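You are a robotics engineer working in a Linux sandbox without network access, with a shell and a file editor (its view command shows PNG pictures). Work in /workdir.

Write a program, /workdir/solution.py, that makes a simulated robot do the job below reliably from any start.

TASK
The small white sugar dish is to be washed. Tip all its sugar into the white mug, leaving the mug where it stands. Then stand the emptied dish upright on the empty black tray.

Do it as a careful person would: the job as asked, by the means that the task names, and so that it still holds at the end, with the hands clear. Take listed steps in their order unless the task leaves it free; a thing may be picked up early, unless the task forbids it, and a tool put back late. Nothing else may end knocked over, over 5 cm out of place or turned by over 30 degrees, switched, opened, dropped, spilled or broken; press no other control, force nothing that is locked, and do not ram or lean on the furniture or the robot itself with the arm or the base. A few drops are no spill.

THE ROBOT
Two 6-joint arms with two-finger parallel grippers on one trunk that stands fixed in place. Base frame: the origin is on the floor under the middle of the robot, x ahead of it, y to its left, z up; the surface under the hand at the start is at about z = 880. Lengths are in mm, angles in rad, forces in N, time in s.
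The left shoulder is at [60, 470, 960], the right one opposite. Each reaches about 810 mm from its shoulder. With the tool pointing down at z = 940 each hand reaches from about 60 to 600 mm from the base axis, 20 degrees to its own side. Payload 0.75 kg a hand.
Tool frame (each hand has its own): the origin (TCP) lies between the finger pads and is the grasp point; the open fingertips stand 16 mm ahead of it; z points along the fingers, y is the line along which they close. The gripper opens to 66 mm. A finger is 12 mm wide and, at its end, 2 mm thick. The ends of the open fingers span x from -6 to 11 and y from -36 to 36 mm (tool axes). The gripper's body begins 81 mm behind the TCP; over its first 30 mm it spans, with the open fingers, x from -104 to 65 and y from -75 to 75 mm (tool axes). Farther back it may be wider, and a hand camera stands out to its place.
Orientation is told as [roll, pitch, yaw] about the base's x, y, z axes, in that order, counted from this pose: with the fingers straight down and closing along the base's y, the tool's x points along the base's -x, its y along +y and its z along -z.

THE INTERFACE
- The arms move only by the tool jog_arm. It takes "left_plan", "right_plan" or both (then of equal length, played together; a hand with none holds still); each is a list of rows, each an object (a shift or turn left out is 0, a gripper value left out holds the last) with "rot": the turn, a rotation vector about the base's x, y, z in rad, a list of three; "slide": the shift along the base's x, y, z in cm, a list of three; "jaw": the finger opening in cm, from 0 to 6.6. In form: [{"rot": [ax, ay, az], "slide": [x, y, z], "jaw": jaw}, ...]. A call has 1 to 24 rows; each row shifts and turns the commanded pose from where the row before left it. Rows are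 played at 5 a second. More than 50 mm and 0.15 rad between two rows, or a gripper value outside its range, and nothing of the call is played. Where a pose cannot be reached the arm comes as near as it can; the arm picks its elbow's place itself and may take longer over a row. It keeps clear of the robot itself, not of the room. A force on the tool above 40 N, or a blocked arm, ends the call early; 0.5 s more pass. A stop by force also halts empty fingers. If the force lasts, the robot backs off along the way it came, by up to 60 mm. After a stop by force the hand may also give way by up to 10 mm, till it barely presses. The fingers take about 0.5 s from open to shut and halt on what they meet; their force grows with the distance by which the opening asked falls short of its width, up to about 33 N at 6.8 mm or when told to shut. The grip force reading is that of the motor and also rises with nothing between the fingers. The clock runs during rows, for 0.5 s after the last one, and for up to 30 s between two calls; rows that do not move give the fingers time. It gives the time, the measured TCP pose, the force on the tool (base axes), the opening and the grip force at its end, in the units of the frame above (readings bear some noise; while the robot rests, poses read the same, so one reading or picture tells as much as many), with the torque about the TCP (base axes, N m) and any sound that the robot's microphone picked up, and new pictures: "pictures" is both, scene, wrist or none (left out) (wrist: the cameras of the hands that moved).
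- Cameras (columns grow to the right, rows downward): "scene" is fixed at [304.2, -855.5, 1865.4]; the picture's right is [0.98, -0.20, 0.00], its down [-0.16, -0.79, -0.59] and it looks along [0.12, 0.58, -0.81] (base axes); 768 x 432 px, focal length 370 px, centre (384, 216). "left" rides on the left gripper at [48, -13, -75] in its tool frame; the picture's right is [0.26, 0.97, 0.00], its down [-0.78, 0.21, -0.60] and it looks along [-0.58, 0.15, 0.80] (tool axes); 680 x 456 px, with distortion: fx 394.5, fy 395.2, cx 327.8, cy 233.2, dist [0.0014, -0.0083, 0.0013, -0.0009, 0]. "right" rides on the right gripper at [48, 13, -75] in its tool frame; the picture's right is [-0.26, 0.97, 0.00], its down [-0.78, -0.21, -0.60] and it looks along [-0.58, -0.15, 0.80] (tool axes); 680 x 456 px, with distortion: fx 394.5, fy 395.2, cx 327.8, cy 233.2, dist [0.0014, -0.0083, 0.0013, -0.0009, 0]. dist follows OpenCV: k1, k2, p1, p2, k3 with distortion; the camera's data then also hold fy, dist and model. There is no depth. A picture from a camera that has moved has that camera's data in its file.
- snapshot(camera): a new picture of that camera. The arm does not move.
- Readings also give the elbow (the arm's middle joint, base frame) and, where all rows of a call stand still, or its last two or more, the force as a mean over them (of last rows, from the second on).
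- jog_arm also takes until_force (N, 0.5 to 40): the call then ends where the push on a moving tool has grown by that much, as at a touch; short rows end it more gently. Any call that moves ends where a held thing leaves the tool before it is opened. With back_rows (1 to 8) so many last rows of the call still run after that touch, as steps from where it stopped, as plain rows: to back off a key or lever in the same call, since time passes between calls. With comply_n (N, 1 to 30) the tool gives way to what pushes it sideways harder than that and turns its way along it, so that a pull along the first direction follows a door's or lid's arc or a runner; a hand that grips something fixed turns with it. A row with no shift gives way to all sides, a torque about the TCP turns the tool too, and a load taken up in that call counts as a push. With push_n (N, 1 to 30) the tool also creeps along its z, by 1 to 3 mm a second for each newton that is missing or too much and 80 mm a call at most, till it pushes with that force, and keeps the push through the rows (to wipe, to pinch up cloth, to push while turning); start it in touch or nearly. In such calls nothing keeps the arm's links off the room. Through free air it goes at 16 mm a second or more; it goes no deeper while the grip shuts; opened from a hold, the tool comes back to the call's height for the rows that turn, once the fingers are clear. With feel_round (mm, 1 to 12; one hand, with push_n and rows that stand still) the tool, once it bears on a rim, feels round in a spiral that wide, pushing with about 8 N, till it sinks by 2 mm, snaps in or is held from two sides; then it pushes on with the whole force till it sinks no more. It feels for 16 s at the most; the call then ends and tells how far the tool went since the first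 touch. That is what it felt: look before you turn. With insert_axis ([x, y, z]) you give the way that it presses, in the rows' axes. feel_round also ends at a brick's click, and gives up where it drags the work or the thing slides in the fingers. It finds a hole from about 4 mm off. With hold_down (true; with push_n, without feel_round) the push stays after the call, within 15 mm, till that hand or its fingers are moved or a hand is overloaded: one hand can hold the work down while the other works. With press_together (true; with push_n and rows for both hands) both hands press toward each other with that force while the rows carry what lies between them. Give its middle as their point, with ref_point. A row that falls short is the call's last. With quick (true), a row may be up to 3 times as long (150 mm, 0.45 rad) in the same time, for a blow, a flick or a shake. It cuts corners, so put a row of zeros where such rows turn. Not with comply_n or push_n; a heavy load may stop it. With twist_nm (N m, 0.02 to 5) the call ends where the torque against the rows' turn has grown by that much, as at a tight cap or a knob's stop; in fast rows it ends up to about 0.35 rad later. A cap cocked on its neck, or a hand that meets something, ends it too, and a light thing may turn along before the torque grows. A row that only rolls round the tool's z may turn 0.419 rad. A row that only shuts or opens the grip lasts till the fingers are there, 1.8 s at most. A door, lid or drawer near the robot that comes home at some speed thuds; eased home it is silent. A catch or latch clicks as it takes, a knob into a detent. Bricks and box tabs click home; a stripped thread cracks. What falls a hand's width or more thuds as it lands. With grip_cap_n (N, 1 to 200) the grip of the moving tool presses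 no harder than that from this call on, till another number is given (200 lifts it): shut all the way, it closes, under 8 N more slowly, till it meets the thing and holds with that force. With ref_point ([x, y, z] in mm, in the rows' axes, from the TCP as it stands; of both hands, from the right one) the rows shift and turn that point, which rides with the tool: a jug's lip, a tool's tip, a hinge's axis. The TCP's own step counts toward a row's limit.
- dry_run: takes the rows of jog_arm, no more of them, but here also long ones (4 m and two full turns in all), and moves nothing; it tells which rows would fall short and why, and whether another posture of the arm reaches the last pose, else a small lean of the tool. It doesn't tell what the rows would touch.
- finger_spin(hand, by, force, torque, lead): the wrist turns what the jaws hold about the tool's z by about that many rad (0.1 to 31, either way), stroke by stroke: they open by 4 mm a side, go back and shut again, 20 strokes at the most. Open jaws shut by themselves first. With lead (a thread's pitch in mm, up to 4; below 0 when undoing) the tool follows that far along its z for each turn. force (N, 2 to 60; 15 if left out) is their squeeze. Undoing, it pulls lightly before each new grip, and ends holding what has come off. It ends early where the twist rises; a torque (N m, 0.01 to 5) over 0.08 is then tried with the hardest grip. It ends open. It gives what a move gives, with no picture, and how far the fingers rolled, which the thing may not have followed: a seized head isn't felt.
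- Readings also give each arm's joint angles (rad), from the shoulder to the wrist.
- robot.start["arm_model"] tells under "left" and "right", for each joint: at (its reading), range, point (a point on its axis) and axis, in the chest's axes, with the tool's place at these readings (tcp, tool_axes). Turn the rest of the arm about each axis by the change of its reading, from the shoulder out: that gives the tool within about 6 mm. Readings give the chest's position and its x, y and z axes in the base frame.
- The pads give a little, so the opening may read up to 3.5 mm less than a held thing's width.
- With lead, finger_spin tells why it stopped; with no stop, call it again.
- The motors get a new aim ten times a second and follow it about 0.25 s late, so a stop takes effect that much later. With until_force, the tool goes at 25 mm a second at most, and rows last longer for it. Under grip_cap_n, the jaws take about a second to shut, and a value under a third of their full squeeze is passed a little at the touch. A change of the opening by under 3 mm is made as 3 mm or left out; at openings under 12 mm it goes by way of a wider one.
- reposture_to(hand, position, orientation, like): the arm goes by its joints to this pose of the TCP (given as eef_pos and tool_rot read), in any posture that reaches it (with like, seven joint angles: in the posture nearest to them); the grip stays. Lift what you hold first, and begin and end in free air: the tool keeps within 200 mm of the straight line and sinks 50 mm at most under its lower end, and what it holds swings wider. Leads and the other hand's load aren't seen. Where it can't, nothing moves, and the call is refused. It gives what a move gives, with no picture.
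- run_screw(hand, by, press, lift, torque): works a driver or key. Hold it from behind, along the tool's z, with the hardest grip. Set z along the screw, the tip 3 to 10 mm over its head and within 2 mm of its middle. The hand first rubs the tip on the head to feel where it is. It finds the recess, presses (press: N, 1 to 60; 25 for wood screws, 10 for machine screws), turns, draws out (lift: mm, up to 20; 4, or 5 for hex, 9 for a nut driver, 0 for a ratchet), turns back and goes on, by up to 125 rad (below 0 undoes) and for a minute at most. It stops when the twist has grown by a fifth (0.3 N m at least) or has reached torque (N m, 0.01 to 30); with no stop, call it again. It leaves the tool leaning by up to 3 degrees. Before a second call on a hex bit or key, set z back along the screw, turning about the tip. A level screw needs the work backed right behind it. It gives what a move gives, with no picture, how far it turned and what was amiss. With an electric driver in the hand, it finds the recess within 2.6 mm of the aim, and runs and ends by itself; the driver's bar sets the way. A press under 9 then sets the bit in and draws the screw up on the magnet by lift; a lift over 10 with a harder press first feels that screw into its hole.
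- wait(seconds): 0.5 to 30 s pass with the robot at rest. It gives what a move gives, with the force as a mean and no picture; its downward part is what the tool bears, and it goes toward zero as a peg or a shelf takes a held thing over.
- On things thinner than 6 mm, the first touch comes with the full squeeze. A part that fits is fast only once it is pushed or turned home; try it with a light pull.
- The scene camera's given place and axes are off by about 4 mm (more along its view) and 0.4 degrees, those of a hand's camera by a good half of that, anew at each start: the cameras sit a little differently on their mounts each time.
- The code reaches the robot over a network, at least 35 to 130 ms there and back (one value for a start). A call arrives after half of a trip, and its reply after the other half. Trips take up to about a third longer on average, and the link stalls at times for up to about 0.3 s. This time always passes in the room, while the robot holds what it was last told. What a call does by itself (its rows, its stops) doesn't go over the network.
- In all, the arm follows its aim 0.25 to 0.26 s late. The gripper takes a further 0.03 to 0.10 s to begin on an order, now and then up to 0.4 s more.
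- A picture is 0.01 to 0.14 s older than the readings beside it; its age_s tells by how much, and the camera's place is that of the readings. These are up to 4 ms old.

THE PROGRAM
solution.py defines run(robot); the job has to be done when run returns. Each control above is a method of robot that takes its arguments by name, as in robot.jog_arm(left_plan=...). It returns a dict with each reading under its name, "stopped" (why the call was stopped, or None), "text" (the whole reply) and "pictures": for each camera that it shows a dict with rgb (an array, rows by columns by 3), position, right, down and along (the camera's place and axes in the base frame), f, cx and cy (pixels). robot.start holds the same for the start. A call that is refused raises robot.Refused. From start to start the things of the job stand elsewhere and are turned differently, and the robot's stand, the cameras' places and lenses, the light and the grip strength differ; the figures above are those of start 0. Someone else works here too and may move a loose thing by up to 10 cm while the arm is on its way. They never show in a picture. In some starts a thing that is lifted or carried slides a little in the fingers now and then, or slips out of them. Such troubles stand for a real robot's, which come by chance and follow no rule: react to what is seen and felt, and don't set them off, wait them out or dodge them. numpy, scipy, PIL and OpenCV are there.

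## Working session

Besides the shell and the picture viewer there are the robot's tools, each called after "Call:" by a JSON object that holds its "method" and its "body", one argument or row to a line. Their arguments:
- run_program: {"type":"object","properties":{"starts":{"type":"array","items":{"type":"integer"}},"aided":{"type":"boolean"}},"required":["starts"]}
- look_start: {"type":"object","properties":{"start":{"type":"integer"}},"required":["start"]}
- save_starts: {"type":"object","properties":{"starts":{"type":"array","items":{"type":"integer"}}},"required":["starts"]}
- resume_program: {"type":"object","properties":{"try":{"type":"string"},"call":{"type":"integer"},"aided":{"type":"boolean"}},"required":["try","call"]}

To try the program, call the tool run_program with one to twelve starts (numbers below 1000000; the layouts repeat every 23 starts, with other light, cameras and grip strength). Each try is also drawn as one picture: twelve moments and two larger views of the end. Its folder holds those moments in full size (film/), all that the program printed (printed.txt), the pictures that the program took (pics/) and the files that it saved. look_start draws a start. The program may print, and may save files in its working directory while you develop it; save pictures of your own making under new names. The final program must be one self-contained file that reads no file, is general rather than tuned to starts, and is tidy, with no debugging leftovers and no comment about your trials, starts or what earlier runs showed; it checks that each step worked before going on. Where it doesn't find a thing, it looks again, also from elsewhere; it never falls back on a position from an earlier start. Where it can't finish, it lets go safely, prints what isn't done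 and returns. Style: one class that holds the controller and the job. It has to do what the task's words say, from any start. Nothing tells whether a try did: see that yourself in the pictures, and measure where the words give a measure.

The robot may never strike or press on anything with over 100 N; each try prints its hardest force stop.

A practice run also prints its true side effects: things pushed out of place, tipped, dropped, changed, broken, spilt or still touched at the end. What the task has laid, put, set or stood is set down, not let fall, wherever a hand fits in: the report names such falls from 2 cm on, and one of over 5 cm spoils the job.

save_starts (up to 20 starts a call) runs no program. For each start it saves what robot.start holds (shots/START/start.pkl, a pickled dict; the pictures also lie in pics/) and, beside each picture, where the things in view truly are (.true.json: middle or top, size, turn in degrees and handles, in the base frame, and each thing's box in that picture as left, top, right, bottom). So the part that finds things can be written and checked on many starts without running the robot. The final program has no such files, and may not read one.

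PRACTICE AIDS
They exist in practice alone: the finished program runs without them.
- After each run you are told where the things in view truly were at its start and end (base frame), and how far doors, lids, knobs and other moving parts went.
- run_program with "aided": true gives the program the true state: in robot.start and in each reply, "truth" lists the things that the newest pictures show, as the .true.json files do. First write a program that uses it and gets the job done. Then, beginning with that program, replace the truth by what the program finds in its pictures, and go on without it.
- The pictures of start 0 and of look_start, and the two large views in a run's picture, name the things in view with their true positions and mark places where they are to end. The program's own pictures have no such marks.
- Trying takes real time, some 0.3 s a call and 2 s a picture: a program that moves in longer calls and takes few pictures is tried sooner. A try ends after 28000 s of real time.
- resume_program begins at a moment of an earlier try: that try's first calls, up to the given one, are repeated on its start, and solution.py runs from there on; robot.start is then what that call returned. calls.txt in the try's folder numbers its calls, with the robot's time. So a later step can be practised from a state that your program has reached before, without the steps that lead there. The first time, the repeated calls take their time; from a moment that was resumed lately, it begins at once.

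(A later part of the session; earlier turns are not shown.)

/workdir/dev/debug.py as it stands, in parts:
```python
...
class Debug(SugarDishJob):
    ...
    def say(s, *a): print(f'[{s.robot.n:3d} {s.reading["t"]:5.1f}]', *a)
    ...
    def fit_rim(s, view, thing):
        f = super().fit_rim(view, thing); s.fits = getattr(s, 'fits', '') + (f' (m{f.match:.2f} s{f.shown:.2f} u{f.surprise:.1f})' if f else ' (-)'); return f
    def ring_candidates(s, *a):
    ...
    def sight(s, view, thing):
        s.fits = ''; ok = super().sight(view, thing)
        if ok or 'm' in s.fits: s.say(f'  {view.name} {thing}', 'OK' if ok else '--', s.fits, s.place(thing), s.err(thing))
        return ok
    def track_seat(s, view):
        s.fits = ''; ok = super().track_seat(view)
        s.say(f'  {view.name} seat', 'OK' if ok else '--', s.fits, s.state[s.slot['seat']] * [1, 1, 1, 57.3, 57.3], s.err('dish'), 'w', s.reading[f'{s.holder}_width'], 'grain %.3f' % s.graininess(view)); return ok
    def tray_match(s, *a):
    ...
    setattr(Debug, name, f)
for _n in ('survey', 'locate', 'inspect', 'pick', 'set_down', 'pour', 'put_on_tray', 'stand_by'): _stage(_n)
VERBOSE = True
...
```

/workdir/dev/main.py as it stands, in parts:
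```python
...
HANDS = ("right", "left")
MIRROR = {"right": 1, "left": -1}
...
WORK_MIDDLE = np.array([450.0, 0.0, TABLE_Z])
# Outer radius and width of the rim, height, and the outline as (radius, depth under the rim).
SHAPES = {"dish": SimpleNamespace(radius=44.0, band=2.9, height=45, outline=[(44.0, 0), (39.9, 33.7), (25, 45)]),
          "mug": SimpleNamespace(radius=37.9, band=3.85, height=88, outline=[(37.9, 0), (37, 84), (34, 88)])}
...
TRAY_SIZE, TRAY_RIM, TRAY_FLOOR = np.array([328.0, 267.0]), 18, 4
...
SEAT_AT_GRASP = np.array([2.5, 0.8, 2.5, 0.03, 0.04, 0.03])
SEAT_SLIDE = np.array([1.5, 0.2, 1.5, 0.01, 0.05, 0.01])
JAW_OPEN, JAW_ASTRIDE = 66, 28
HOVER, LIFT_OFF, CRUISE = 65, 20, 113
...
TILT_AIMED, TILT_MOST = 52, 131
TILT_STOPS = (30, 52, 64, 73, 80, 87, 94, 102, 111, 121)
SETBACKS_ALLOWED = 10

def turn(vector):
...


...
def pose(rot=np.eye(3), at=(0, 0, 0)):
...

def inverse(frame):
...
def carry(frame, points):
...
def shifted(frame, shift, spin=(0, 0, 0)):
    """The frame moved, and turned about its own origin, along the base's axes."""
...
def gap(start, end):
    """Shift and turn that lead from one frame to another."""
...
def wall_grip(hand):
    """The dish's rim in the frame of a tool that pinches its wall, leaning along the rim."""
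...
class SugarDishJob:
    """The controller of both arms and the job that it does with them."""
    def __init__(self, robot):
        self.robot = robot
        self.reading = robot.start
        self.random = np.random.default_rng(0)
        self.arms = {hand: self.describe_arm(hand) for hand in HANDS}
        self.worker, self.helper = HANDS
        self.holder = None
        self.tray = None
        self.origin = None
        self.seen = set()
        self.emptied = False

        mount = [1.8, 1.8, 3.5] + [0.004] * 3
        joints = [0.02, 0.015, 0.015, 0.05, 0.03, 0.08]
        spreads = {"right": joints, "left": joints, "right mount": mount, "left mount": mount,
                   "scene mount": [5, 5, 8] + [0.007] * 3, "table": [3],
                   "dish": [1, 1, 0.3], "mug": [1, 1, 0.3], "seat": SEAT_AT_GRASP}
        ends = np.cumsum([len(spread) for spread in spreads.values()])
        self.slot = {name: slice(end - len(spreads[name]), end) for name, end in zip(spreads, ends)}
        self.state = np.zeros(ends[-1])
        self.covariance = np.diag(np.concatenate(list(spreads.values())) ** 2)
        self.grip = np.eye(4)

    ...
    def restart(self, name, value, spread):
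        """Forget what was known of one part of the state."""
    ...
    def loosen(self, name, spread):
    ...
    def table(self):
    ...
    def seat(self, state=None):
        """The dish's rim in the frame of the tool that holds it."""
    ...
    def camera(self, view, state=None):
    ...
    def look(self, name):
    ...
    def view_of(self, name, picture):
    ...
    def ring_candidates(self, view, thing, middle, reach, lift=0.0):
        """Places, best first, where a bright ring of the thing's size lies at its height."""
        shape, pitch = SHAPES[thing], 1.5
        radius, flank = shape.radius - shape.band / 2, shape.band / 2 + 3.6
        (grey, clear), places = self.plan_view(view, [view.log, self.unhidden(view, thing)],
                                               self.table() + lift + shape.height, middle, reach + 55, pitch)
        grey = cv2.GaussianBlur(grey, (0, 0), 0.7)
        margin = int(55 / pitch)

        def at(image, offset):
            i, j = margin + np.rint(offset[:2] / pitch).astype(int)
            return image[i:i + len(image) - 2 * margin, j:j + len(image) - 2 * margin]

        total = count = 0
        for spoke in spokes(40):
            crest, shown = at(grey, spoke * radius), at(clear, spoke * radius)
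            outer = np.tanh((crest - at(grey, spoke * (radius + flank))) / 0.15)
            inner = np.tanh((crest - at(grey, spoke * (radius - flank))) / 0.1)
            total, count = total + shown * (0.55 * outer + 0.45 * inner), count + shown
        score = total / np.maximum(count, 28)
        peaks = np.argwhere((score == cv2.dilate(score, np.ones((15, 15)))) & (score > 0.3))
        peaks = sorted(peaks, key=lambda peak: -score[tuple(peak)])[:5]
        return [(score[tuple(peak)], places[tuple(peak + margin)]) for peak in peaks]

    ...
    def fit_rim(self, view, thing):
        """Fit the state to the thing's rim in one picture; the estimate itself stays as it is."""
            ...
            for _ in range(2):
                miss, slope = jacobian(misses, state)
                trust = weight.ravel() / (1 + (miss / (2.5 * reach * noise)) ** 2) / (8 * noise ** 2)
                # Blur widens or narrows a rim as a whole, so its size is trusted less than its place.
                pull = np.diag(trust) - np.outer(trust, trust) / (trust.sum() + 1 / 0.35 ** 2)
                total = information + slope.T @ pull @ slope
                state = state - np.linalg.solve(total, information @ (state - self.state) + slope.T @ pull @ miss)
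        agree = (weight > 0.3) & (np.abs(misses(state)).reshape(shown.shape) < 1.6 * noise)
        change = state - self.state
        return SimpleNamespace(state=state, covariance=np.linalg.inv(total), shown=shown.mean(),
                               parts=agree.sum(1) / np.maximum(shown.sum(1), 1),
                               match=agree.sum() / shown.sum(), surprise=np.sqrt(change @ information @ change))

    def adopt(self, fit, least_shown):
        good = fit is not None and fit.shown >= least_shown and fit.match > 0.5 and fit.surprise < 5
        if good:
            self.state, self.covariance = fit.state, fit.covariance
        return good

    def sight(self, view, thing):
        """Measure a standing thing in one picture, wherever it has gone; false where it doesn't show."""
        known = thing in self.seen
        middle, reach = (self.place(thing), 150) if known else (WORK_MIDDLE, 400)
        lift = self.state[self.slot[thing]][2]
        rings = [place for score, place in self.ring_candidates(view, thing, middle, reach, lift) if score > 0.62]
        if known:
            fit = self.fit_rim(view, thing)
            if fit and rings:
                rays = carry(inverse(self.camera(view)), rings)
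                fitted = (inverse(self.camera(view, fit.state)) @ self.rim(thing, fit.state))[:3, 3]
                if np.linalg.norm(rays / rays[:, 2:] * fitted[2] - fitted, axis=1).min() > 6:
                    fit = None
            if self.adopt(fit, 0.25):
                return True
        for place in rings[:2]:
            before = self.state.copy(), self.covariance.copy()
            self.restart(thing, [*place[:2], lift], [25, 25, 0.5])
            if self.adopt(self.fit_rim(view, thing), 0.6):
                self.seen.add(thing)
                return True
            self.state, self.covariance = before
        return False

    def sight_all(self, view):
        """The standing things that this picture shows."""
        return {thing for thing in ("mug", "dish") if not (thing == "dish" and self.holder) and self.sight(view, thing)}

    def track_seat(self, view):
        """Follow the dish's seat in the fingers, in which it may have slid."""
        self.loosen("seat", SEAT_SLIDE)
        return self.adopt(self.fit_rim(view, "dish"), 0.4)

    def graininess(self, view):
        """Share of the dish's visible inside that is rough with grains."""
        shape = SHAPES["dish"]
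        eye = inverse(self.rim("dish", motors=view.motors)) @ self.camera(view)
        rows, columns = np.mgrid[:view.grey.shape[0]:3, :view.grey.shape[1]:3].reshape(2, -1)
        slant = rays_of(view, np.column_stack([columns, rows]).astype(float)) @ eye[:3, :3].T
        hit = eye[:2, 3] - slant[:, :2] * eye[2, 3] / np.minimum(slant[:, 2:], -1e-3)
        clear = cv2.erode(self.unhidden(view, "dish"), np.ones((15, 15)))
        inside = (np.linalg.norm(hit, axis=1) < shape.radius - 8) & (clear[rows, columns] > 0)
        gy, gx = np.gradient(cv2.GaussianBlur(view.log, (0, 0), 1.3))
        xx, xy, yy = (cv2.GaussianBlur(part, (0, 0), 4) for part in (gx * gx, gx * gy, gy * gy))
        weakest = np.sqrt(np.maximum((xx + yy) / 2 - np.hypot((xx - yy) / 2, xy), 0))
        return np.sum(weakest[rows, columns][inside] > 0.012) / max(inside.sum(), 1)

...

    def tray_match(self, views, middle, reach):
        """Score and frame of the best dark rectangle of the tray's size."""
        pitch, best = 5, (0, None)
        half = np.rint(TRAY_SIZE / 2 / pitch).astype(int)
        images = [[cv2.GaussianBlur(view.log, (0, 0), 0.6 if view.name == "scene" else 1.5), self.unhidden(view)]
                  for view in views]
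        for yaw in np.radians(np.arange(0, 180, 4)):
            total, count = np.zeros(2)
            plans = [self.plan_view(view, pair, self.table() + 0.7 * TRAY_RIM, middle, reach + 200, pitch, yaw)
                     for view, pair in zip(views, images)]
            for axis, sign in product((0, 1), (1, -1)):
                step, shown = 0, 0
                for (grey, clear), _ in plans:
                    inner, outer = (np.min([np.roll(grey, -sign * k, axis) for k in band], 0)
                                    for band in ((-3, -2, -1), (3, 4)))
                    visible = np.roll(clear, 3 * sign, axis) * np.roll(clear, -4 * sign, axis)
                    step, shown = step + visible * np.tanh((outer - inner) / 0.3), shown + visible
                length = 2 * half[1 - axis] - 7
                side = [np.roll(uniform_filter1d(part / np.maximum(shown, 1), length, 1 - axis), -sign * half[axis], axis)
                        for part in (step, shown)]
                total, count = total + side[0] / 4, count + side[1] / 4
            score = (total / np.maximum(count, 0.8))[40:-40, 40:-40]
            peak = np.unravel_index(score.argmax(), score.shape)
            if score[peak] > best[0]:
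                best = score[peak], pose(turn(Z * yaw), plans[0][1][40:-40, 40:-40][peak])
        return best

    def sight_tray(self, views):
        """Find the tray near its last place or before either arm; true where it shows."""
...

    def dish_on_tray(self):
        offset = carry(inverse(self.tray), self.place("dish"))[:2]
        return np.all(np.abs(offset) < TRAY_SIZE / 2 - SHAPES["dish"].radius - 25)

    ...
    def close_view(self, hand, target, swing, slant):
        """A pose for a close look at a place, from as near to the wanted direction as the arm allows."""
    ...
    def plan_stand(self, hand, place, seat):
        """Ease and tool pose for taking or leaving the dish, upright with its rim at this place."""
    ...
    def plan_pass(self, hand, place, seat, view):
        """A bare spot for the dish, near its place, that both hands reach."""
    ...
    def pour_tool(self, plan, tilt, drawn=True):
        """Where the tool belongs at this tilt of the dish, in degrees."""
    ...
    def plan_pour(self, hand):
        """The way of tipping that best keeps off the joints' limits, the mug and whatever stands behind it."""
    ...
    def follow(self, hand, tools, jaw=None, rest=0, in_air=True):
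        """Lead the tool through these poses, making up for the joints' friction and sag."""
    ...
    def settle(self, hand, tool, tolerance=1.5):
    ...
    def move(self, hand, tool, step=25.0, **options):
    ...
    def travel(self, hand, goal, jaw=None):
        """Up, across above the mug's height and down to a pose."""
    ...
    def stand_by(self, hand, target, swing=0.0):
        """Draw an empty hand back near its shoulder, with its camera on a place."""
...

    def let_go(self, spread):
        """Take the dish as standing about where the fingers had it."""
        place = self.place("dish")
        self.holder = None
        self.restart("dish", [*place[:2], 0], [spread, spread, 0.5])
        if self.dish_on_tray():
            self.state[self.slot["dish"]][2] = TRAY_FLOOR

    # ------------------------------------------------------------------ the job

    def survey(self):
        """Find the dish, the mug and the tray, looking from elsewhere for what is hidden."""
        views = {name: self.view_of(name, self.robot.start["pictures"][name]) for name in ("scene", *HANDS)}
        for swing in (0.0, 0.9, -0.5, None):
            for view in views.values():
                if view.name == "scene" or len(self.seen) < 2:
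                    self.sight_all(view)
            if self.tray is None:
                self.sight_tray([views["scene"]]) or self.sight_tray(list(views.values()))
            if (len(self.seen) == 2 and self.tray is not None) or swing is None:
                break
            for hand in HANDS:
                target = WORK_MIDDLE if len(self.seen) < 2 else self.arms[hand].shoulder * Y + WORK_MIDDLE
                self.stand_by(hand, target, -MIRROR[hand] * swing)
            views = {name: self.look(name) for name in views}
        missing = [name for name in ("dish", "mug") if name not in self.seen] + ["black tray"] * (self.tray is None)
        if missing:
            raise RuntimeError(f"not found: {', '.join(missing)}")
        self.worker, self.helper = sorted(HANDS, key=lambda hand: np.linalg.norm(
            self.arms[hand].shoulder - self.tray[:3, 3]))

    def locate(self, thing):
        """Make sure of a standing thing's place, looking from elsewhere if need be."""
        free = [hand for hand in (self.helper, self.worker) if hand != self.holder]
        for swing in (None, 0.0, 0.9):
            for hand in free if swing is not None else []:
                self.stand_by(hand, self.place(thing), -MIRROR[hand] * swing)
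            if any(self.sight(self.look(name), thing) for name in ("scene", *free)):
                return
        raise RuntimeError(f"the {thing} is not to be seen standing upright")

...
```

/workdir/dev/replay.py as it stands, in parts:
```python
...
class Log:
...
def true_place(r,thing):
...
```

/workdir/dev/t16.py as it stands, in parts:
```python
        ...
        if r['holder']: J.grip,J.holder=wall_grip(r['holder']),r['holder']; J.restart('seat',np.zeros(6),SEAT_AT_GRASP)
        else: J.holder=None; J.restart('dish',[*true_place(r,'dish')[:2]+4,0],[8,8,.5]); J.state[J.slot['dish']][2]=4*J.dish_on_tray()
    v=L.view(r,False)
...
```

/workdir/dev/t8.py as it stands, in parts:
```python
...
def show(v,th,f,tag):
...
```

```bash
cd /workdir/dev && python - <<'EOF'
s=open('main.py').read()
def rep(a,b):
    global s
    assert s.count(a)==1,(s.count(a),a)
    s=s.replace(a,b)
def block(first,nxt,new):
    global s
    a=s.index(first); b=s.index(nxt,a); s=s[:a]+new+s[b:]
rep('radius=44.0, band=2.9, height=45, outline=[(44.0, 0), (39.9, 33.7), (25, 45)]','radius=44.1, band=3.25, height=45, outline=[(44.1, 0), (39.7, 33.7), (25, 45)]')
rep('''        self.tray = None
        self.origin = None
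''','''        self.tray = None
        self.origin = None
        self.passing_spot = None
''')
rep('''        change = state - self.state
        return SimpleNamespace(state=state, covariance=np.linalg.inv(total), shown=shown.mean(),
                               parts=agree.sum(1) / np.maximum(shown.sum(1), 1),
                               match=agree.sum() / shown.sum(), surprise=np.sqrt(change @ information @ change))''',
'''        parts = agree.sum(1) / np.maximum(shown.sum(1), 1)
        change = state - self.state
        return SimpleNamespace(state=state, covariance=np.linalg.inv(total), shown=shown.mean(), parts=parts,
                               match=parts.mean() if held else (parts.mean() + parts.max()) / 2,
                               surprise=np.sqrt(change @ information @ change))''')
block('    def adopt(','    def graininess(','''    def adopt(self, fit, least_shown):
        good = fit is not None and fit.shown >= least_shown and fit.match > 0.72 and fit.surprise < 4.5
        if good:
            self.state, self.covariance = fit.state, fit.covariance
        return good

    def sight(self, view, thing):
        """Measure a standing thing in one picture, wherever it has gone; false where it doesn't show."""
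        known = thing in self.seen
        if known and self.adopt(self.fit_rim(view, thing), 0.35):
            return True
        middle, reach = (self.place(thing), 150) if known else (WORK_MIDDLE, 400)
        lift = self.state[self.slot[thing]][2]
        least = 0.45 if thing == "dish" and self.emptied else 0.62  # an empty dish is as bright as its rim
        for score, place in self.ring_candidates(view, thing, middle, reach, lift)[:2]:
            before = self.state.copy(), self.covariance.copy()
            self.restart(thing, [*place[:2], lift], [25, 25, 0.5])
            if score > least and self.adopt(self.fit_rim(view, thing), 0.6):
                self.seen.add(thing)
                return True
            self.state, self.covariance = before
        return False

    def sight_all(self, view):
        """The standing things that this picture shows."""
        standing = ("mug",) if self.holder else ("mug", "dish")
        return {thing for thing in standing if self.sight(view, thing)}

    def track_seat(self, view):
        """Follow the dish's seat in the fingers, where it may have stayed, or slid a little, or far."""
        before = self.covariance.copy()
        for slide in (0.15, 1, 3):
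            self.loosen("seat", SEAT_SLIDE * slide)
            if self.adopt(self.fit_rim(view, "dish"), 0.3):
                return True
        self.covariance = before
        return False

''')
a=s.index('    def let_go(')
s=s[:a]+'''    def let_go(self, spread):
        """Take the dish as standing about where the fingers had it."""
        place = self.place("dish")
        self.holder = None
        self.restart("dish", [*place[:2], TRAY_FLOOR * self.on_tray(place)], [spread, spread, 1])

    # ------------------------------------------------------------------ the job

    def survey(self):
        """Find the dish, the mug and the tray, looking from elsewhere for what is hidden."""
        views = {name: self.view_of(name, self.robot.start["pictures"][name]) for name in ("scene", *HANDS)}
        for swing in (0.0, 0.9, -0.5, None):
            for view in views.values():
                if view.name == "scene" or len(self.seen) < 2:
                    self.sight_all(view)
            if self.tray is None and not self.sight_tray([views["scene"]]):
                self.sight_tray(list(views.values()))
            if (len(self.seen) == 2 and self.tray is not None) or swing is None:
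                break
            for hand in HANDS:
                target = WORK_MIDDLE if len(self.seen) < 2 else self.arms[hand].shoulder * Y + WORK_MIDDLE
                self.stand_by(hand, target, -MIRROR[hand] * swing)
            views = {name: self.look(name) for name in views}
        missing = [name for name in ("dish", "mug") if name not in self.seen] + ["black tray"] * (self.tray is None)
        if missing:
            raise RuntimeError(f"not found: {', '.join(missing)}")
        self.worker, self.helper = sorted(HANDS, key=lambda hand: np.linalg.norm(
            self.arms[hand].shoulder - self.tray[:3, 3]))

    def locate(self, thing):
        """Make sure of a standing thing's place, looking from elsewhere if need be."""
        free = [hand for hand in (self.helper, self.worker) if hand != self.holder]
        for swing in (None, 0.0, 0.9, -0.6):
            for hand in free if swing is not None else []:
                self.stand_by(hand, self.place(thing), -MIRROR[hand] * swing)
            if any(self.sight(self.look(name), thing) for name in ("scene", *free)):
                return
        raise RuntimeError(f"the {thing} is not to be seen standing upright")

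    def inspect(self, hand, thing):
        """Two close looks at a thing, which also show how the hand's joints and camera are off."""
        for swing, slant in ((-0.7, 0.45), (0.7, 0.8)):
            self.travel(hand, self.close_view(hand, self.place(thing), MIRROR[hand] * swing, slant), JAW_OPEN)
            if thing not in self.sight_all(self.look(hand)):
                self.locate(thing)

    def fetch(self):
        """Take the dish with the working hand, or with the other where that one cannot."""
        for hand, other in ((self.worker, self.helper), (self.helper, self.worker)):
            if self.plan_stand(hand, self.place("dish"), wall_grip(hand))[0] > 0.45:
                if hand == self.helper:
                    self.passing_spot = self.plan_pass(hand, self.place("dish"), wall_grip(hand), self.look("scene"))
                self.stand_by(other, self.place("mug"))
                if hand == self.worker and not self.emptied:
                    self.inspect(hand, "mug")
                self.inspect(hand, "dish")
                self.pick(hand)
                return
        raise RuntimeError("the dish stands where neither hand can take it")

    def confirm(self, hand, places):
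        """Look from close by that the dish and the mug still stand where they stood."""
        shown = self.sight_all(self.look(hand)) | self.sight_all(self.look("scene"))
        if "dish" not in shown or any(np.linalg.norm(self.place(thing) - places[thing]) > 12 for thing in places):
            raise RuntimeError("the dish or the mug is no longer where it stood")

    def pick(self, hand):
        """Pinch the dish's wall, lift it a little and see that it came along."""
        grip = wall_grip(hand)
        places = {thing: self.place(thing) for thing in SHAPES}
        ease, planned = self.plan_stand(hand, places["dish"], grip)
        if ease < 0.25:
            raise RuntimeError("the dish is too hard to reach for this hand")
        hover = planned @ pose(at=-Z * HOVER)
        self.travel(hand, hover, JAW_OPEN)
        self.settle(hand, hover, 3)
        self.confirm(hand, places)
        near = shifted(planned, self.place("dish") - places["dish"]) @ pose(at=-Z * 34)
        self.move(hand, near, 12, jaw=JAW_ASTRIDE, rest=1)
        self.settle(hand, near, 2)
        self.confirm(hand, places)
        tool = shifted(planned, self.place("dish") - places["dish"])
        self.move(hand, tool, 7, rest=1)
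        if np.linalg.norm(gap(self.tool(hand), tool)[0]) > 7:
            raise RuntimeError("the fingers did not get astride the dish's wall")
        self.settle(hand, tool, 2)
        self.follow(hand, [], jaw=0, rest=6)
        if not 1.5 < self.reading[f"{hand}_width"] < 12:
            self.follow(hand, [], jaw=JAW_ASTRIDE, rest=3)
            raise RuntimeError("the fingers did not close on the dish's wall")
        self.origin = self.place("dish")
        shallow = self.tool(hand)[:3, :3].T @ Z * (tool[2, 3] - self.tool(hand)[2, 3])
        self.grip, self.holder = grip, hand
        self.restart("seat", [*shallow, 0, 0, 0], SEAT_AT_GRASP)
        self.track_seat(self.look(hand))
        self.move(hand, shifted(self.tool(hand), Z * LIFT_OFF), 5, rest=3)
        self.track_seat(self.look(hand))

    def hover_dish(self, hand, place):
        """Carry the dish to a little above the place where its rim is to stand."""
        self.travel(hand, shifted(self.plan_stand(hand, place, self.seat())[1], Z * 30))
        self.track_seat(self.look(hand))

    def set_down(self, hand, place):
        """Lower the hovering dish till it stands, let go and draw back."""
        rim = self.rim("dish")
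        upright = pose(turn(Z * np.arctan2(rim[1, 0], rim[0, 0])), place)
        low = shifted(upright @ inverse(self.seat()), Z * 10)
        self.move(hand, low, 7, rest=1)
        self.settle(hand, low)
        self.track_seat(self.look(hand))
        tool = upright @ inverse(self.seat())
        self.move(hand, shifted(tool, -Z * 3), 3, rest=2, in_air=False)
        self.let_go(6)
        self.follow(hand, [], jaw=JAW_ASTRIDE, rest=4)
        self.move(hand, tool @ pose(at=-Z * HOVER), 10)

    def put_on_table(self, place):
        hand = self.holder
        self.hover_dish(hand, place)
        self.set_down(hand, place)
        self.stand_by(hand, self.place("mug"))

    def tip(self, hand, plan, start, end):
        pace = 5 if end < start or end <= TILT_AIMED else 2 if end <= 73 else 1
        tilts = np.linspace(start, end, int(np.ceil(abs(end - start) / pace)) + 1)[1:]
        self.follow(hand, [self.pour_tool(plan, tilt) for tilt in tilts], rest=1)

    def watch_mug(self, plan, insist):
        """Keep the pour aimed at the mug; one that has been moved away calls for a new plan."""
        shown = [self.sight(self.look(name), "mug") for name in ("scene", self.helper)]
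        if insist and not any(shown):
            self.locate("mug")
        if np.linalg.norm(self.place("mug") - plan.mug) > 15:
            raise RuntimeError("the mug has been moved")
        plan.mug = self.place("mug")

    def pour(self):
        """Tip the dish slowly over the mug until no grain is left in it, and right it again."""
        hand = self.holder
        self.locate("mug")
        plan = self.plan_pour(hand)
        self.travel(hand, self.pour_tool(plan, 0))
        tilt = 0
        try:
            for stop in (*TILT_STOPS, TILT_MOST, None):
                view = self.look(hand)
                self.track_seat(view)
                self.emptied = tilt >= TILT_STOPS[-1] and self.graininess(view) < 0.15
                if self.emptied or stop is None:
                    break
                if tilt <= 73:
                    self.watch_mug(plan, insist=tilt in (0, TILT_AIMED))
                start, tilt = tilt, stop
                self.tip(hand, plan, start, stop)
                if tilt >= TILT_STOPS[-1]:
                    self.follow(hand, [], rest=5)
        finally:
            if self.holder and tilt:
                plan.mug = plan.mug + Z * 10
                self.tip(hand, plan, min(tilt, np.degrees(np.arccos(self.rim("dish")[2, 2]))), 0)
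        if not self.emptied:
            raise RuntimeError("sugar is left in the dish")

    def tray_middle(self):
        """Look for the tray anew; the place of the rim of a dish that stands in its middle."""
        scene = self.look("scene")
        if not self.sight_tray([scene]):
            self.sight_tray([scene, *map(self.look, HANDS)])
        return self.tray[:3, 3] * (X + Y) + Z * (self.table() + TRAY_FLOOR + SHAPES["dish"].height)

    def put_on_tray(self):
        hand, place = self.holder, self.tray_middle()
        self.hover_dish(hand, place)
        if np.linalg.norm(self.tray_middle() - place) > 35:
            raise RuntimeError("the tray has been moved")
        self.set_down(hand, place)
        self.travel(hand, self.close_view(hand, self.place("dish"), 0, 0.45), JAW_OPEN)
        view = self.look(hand)
        if self.sight(view, "dish") and self.graininess(view) > 0.15:
            self.emptied = False
            raise RuntimeError("sugar is left in the dish")
        self.stand_by(hand, self.place("dish"))

    def step(self):
        """Do what comes next; true once the job is seen to be done."""
        if len(self.seen) < 2 or self.tray is None:
            self.survey()
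        elif self.holder == self.helper:
            self.put_on_table(self.passing_spot)
        elif self.holder and not self.emptied:
            self.pour()
        elif self.holder:
            self.put_on_tray()
        else:
            self.locate("dish")
            if self.emptied:
                self.tray_middle()
                if self.on_tray(self.place("dish")):
                    return True
            self.fetch()
        return False

    def give_up(self):
        """Stand a held dish back where it was taken, draw back and tell what is left to do."""
        try:
            if self.holder:
                self.put_on_table(self.origin)
            for hand in HANDS:
                self.stand_by(hand, WORK_MIDDLE)
        except (RuntimeError, self.robot.Refused) as setback:
            print(f"Could not draw back: {setback}.")
        left = ["the sugar is not all in the mug"] * (not self.emptied) + ["the dish does not stand on the black tray"]
        print(f"Not done: {' and '.join(left)}.")

    def run(self):
        setbacks = 0
        for _ in range(STEPS_ALLOWED):
            try:
                if self.step():
                    print("Done: the sugar is in the mug and the dish stands on the black tray.")
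                    return
            except (RuntimeError, self.robot.Refused) as setback:
                print(f"Setback: {setback}.")
                setbacks += 1
                if setbacks > SETBACKS_ALLOWED:
                    break
        self.give_up()


def run(robot):
    SugarDishJob(robot).run()
'''
rep('SETBACKS_ALLOWED = 10','STEPS_ALLOWED, SETBACKS_ALLOWED = 30, 8')
rep('''    def dish_on_tray(self):
        offset = carry(inverse(self.tray), self.place("dish"))[:2]
        return np.all(np.abs(offset) < TRAY_SIZE / 2 - SHAPES["dish"].radius - 25)''','''    def on_tray(self, place):
        """Whether a dish at this place stands on the tray's floor, clear of its rim."""
        offset = carry(inverse(self.tray), place)[:2]
        return np.all(np.abs(offset) < TRAY_SIZE / 2 - SHAPES["dish"].radius - 15)''')
open('main.py','w').write(s)
d=open('debug.py').read()
d=d.replace("(f' (m{f.match:.2f} s{f.shown:.2f} u{f.surprise:.1f})' if f else ' (-)')","(f' ({np.round(f.parts*100).astype(int)} s{f.shown:.2f} u{f.surprise:.1f})' if f else ' (-)')").replace("if ok or 'm' in s.fits","if ok or '[' in s.fits").replace("[1, 1, 1, 57.3, 57.3]","[1, 1, 1, 57.3, 57.3, 57.3]")
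d=d.replace("'put_on_tray', 'stand_by')","'put_on_tray', 'stand_by', 'hover_dish')")
d=d.replace("    def tray_match(","    def graininess(s, view):\n        g = super().graininess(view)\n        if not s.holder: s.say('  grain %.3f' % g)\n        return g\n    def tray_match(")
open('debug.py','w').write(d)
EOF
sed -i 's/4\*J.dish_on_tray()/4*J.on_tray(J.place("dish"))/' t16.py
cat > t18.py <<'EOF'
# false locks: put the prior of a thing some way off its true place and see whether the fit at the prior is adopted
from replay import *
rng=np.random.default_rng(0); rows=[]
for d,last in (('008_start1',80),('008_start5',110)):
    L=Log(d); J=L.J
    for r in L.rec:
        if r['n']>last: break
        J.reading=r['reading']; J.tray=r['tray']
        if r['holder']!=J.holder:
            if r['holder']: J.grip,J.holder=wall_grip(r['holder']),r['holder']; J.restart('seat',np.zeros(6),SEAT_AT_GRASP)
            else: J.holder=None; J.restart('dish',[*true_place(r,'dish')[:2]+4,0],[8,8,.5])
        v=L.view(r,False)
        if r['name']==J.holder: J.track_seat(v); continue
        for th in J.seen-({'dish'} if J.holder else set()):
            for k in range(4):
                st=J.state.copy(); a=rng.uniform(0,7); dist=rng.uniform(20,100); J.state[J.slot[th]][:2]+=dist*np.array([np.cos(a),np.sin(a)])
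                f=J.fit_rim(v,th); J.state=st
                if f and f.shown>.25:
                    rows.append((f.match,f.shown,f.surprise,dist))
                    if f.match>.62: print(d,r['n'],r['name'],th,'%.0f'%dist,np.round(f.parts*100),'s%.2f u%.1f'%(f.shown,f.surprise),'left',np.linalg.norm(f.state[J.slot[th]]-st[J.slot[th]]).round())
        J.sight_all(v)
rows=np.array(rows); print(len(rows),np.percentile(rows[:,0]*100,[50,90,99]))
EOF
time python t18.py
```

```text
008_start1 0 right dish 42 [50. 70.] s0.47 u2.4 left 55.0
008_start1 0 right dish 78 [93. 47.] s0.46 u1.3 left 82.0
008_start1 4 right dish 25 [74. 71.] s0.35 u5.7 left 22.0
008_start1 6 right dish 28 [64. 60.] s1.00 u6.9 left 45.0
008_start1 31 left mug 97 [42. 95.] s0.37 u1.4 left 97.0
008_start1 39 left mug 80 [34. 96.] s0.43 u1.8 left 79.0
008_start1 39 left mug 51 [60. 80.] s0.42 u2.4 left 51.0
008_start1 39 left mug 52 [52. 84.] s0.44 u2.4 left 52.0
008_start1 76 scene dish 54 [100.  69.] s0.92 u6.4 left 5.0
008_start5 0 right mug 86 [70. 78.] s0.93 u3.8 left 69.0
008_start5 0 right mug 67 [72. 98.] s0.94 u4.4 left 39.0
008_start5 7 left dish 29 [100.  65.] s1.00 u5.9 left 29.0
008_start5 7 left mug 54 [21. 82.] s1.00 u3.5 left 58.0
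008_start5 7 left mug 36 [82. 18.] s1.00 u1.1 left 36.0
008_start5 7 left mug 33 [86.  8.] s1.00 u1.0 left 34.0
008_start5 27 scene dish 49 [100. 100.] s1.00 u4.4 left 18.0
008_start5 27 scene dish 38 [100. 100.] s1.00 u3.8 left 14.0
008_start5 27 scene dish 34 [100. 100.] s1.00 u3.5 left 9.0
280 [17.1 40.  93.9]
real	1m2.765s
user	1m59.886s
sys	0m4.061s
```

```bash
cd /workdir/dev && python - <<'EOF'
s=open('main.py').read()
def rep(a,b):
    global s
    assert s.count(a)==1,(s.count(a),a)
    s=s.replace(a,b)
def block(first,nxt,new):
    global s
    a=s.index(first); b=s.index(nxt,a); s=s[:a]+new+s[b:]
block('    def adopt(','    def sight_all(','''    def adopt(self, fit, least_shown):
        good = fit is not None and fit.shown >= least_shown and fit.match > 0.72 and fit.surprise < 3.8
        if good:
            self.state, self.covariance = fit.state, fit.covariance
        return good

    def borne_out(self, view, thing, fit, rings):
        """Whether a fit is beyond doubt, or has one of these bright rings in its line of sight."""
        fitted = (inverse(self.camera(view, fit.state)) @ self.rim(thing, fit.state))[:3, 3]
        rays = [carry(inverse(self.camera(view)), place) for _, place in rings]
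        return fit.parts.min() > 0.85 or any(np.linalg.norm(ray / ray[2] * fitted[2] - fitted) < 5 for ray in rays)

    def sight(self, view, thing):
        """Measure a standing thing in one picture, wherever it has gone; false where it doesn't show."""
        known = thing in self.seen
        middle, reach = (self.place(thing), 150) if known else (WORK_MIDDLE, 400)
        lift = self.state[self.slot[thing]][2]
        rings = self.ring_candidates(view, thing, middle, reach, lift)
        fit = self.fit_rim(view, thing) if known else None
        if fit and self.borne_out(view, thing, fit, rings) and self.adopt(fit, 0.35):
            return True
        least = 0.45 if thing == "dish" and self.emptied else 0.62  # an empty dish is as bright as its rim
        for place in [place for score, place in rings[:2] if score > least]:
            before = self.state.copy(), self.covariance.copy()
            self.restart(thing, [*place[:2], lift], [25, 25, 0.5])
            if self.adopt(self.fit_rim(view, thing), 0.55):
                self.seen.add(thing)
                return True
            self.state, self.covariance = before
        return False

''')
rep("(score > 0.3))","(score > 0.38))")
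rep('''    def track_seat(''','''    def look_round(self, hand):
        """The standing things that the fixed camera or the hand's shows; the fixed one tells best what has moved."""
        return self.sight_all(self.look("scene")), self.sight_all(self.look(hand))

    def track_seat(''')
rep('''            if thing not in self.sight_all(self.look(hand)):
                self.locate(thing)''','''            if thing not in set.union(*self.look_round(hand)):
                self.locate(thing)''')
rep('''        shown = self.sight_all(self.look(hand)) | self.sight_all(self.look("scene"))
''','''        shown = set.union(*self.look_round(hand))
''')
s=s.replace('set.union(*self.look_round(hand))','self.look_round(hand)').replace('return self.sight_all(self.look("scene")), self.sight_all(self.look(hand))','return self.sight_all(self.look("scene")) | self.sight_all(self.look(hand))')
open('main.py','w').write(s)
t=open('t18.py').read()
a=t.index("                f=J.fit_rim"); b=t.index("        J.sight_all(v)")
t=t[:a]+'''                cv=J.covariance.copy(); ok=J.sight(v,th); left=np.linalg.norm(J.state[J.slot[th]]-st[J.slot[th]]); J.state,J.covariance=st,cv
                rows.append((ok,left))
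                if ok and left>8: print(d,r['n'],r['name'],th,'moved %.0f left %.0f'%(dist,left))
'''+t[b:].replace("np.percentile(rows[:,0]*100,[50,90,99])","rows[:,0].mean()")
open('t18.py','w').write(t)
EOF
time python t18.py; cat main.py debug.py > ../solution.py
```

```text
008_start1 0 right mug moved 42 left 42
008_start1 0 right mug moved 21 left 12
008_start1 0 right mug moved 93 left 42
008_start1 0 right mug moved 78 left 42
008_start1 35 left mug moved 66 left 66
008_start1 35 left mug moved 82 left 82
008_start1 39 left mug moved 80 left 79
008_start1 39 left mug moved 52 left 52
008_start5 0 right mug moved 28 left 13
008_start5 0 right mug moved 26 left 20
008_start5 5 left dish moved 21 left 14
008_start5 5 left dish moved 35 left 31
008_start5 30 right mug moved 67 left 10
008_start5 30 right mug moved 62 left 10
008_start5 30 right mug moved 43 left 10
008_start5 30 right mug moved 76 left 10
360 0.5777777777777777
real	1m35.447s
user	3m2.601s
sys	0m6.361s
```

```bash
cd /workdir/dev && python - <<'EOF'
s=open('main.py').read()
a='''                self.stand_by(other, self.place("mug"))
                if hand == self.worker and'''
assert a in s
s=s.replace(a,'''                self.stand_by(other, self.place("mug"))
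                self.look_round(other)
                if hand == self.worker and''')
open('main.py','w').write(s)
EOF
cat main.py debug.py > ../solution.py
```

```text
(no output)
```

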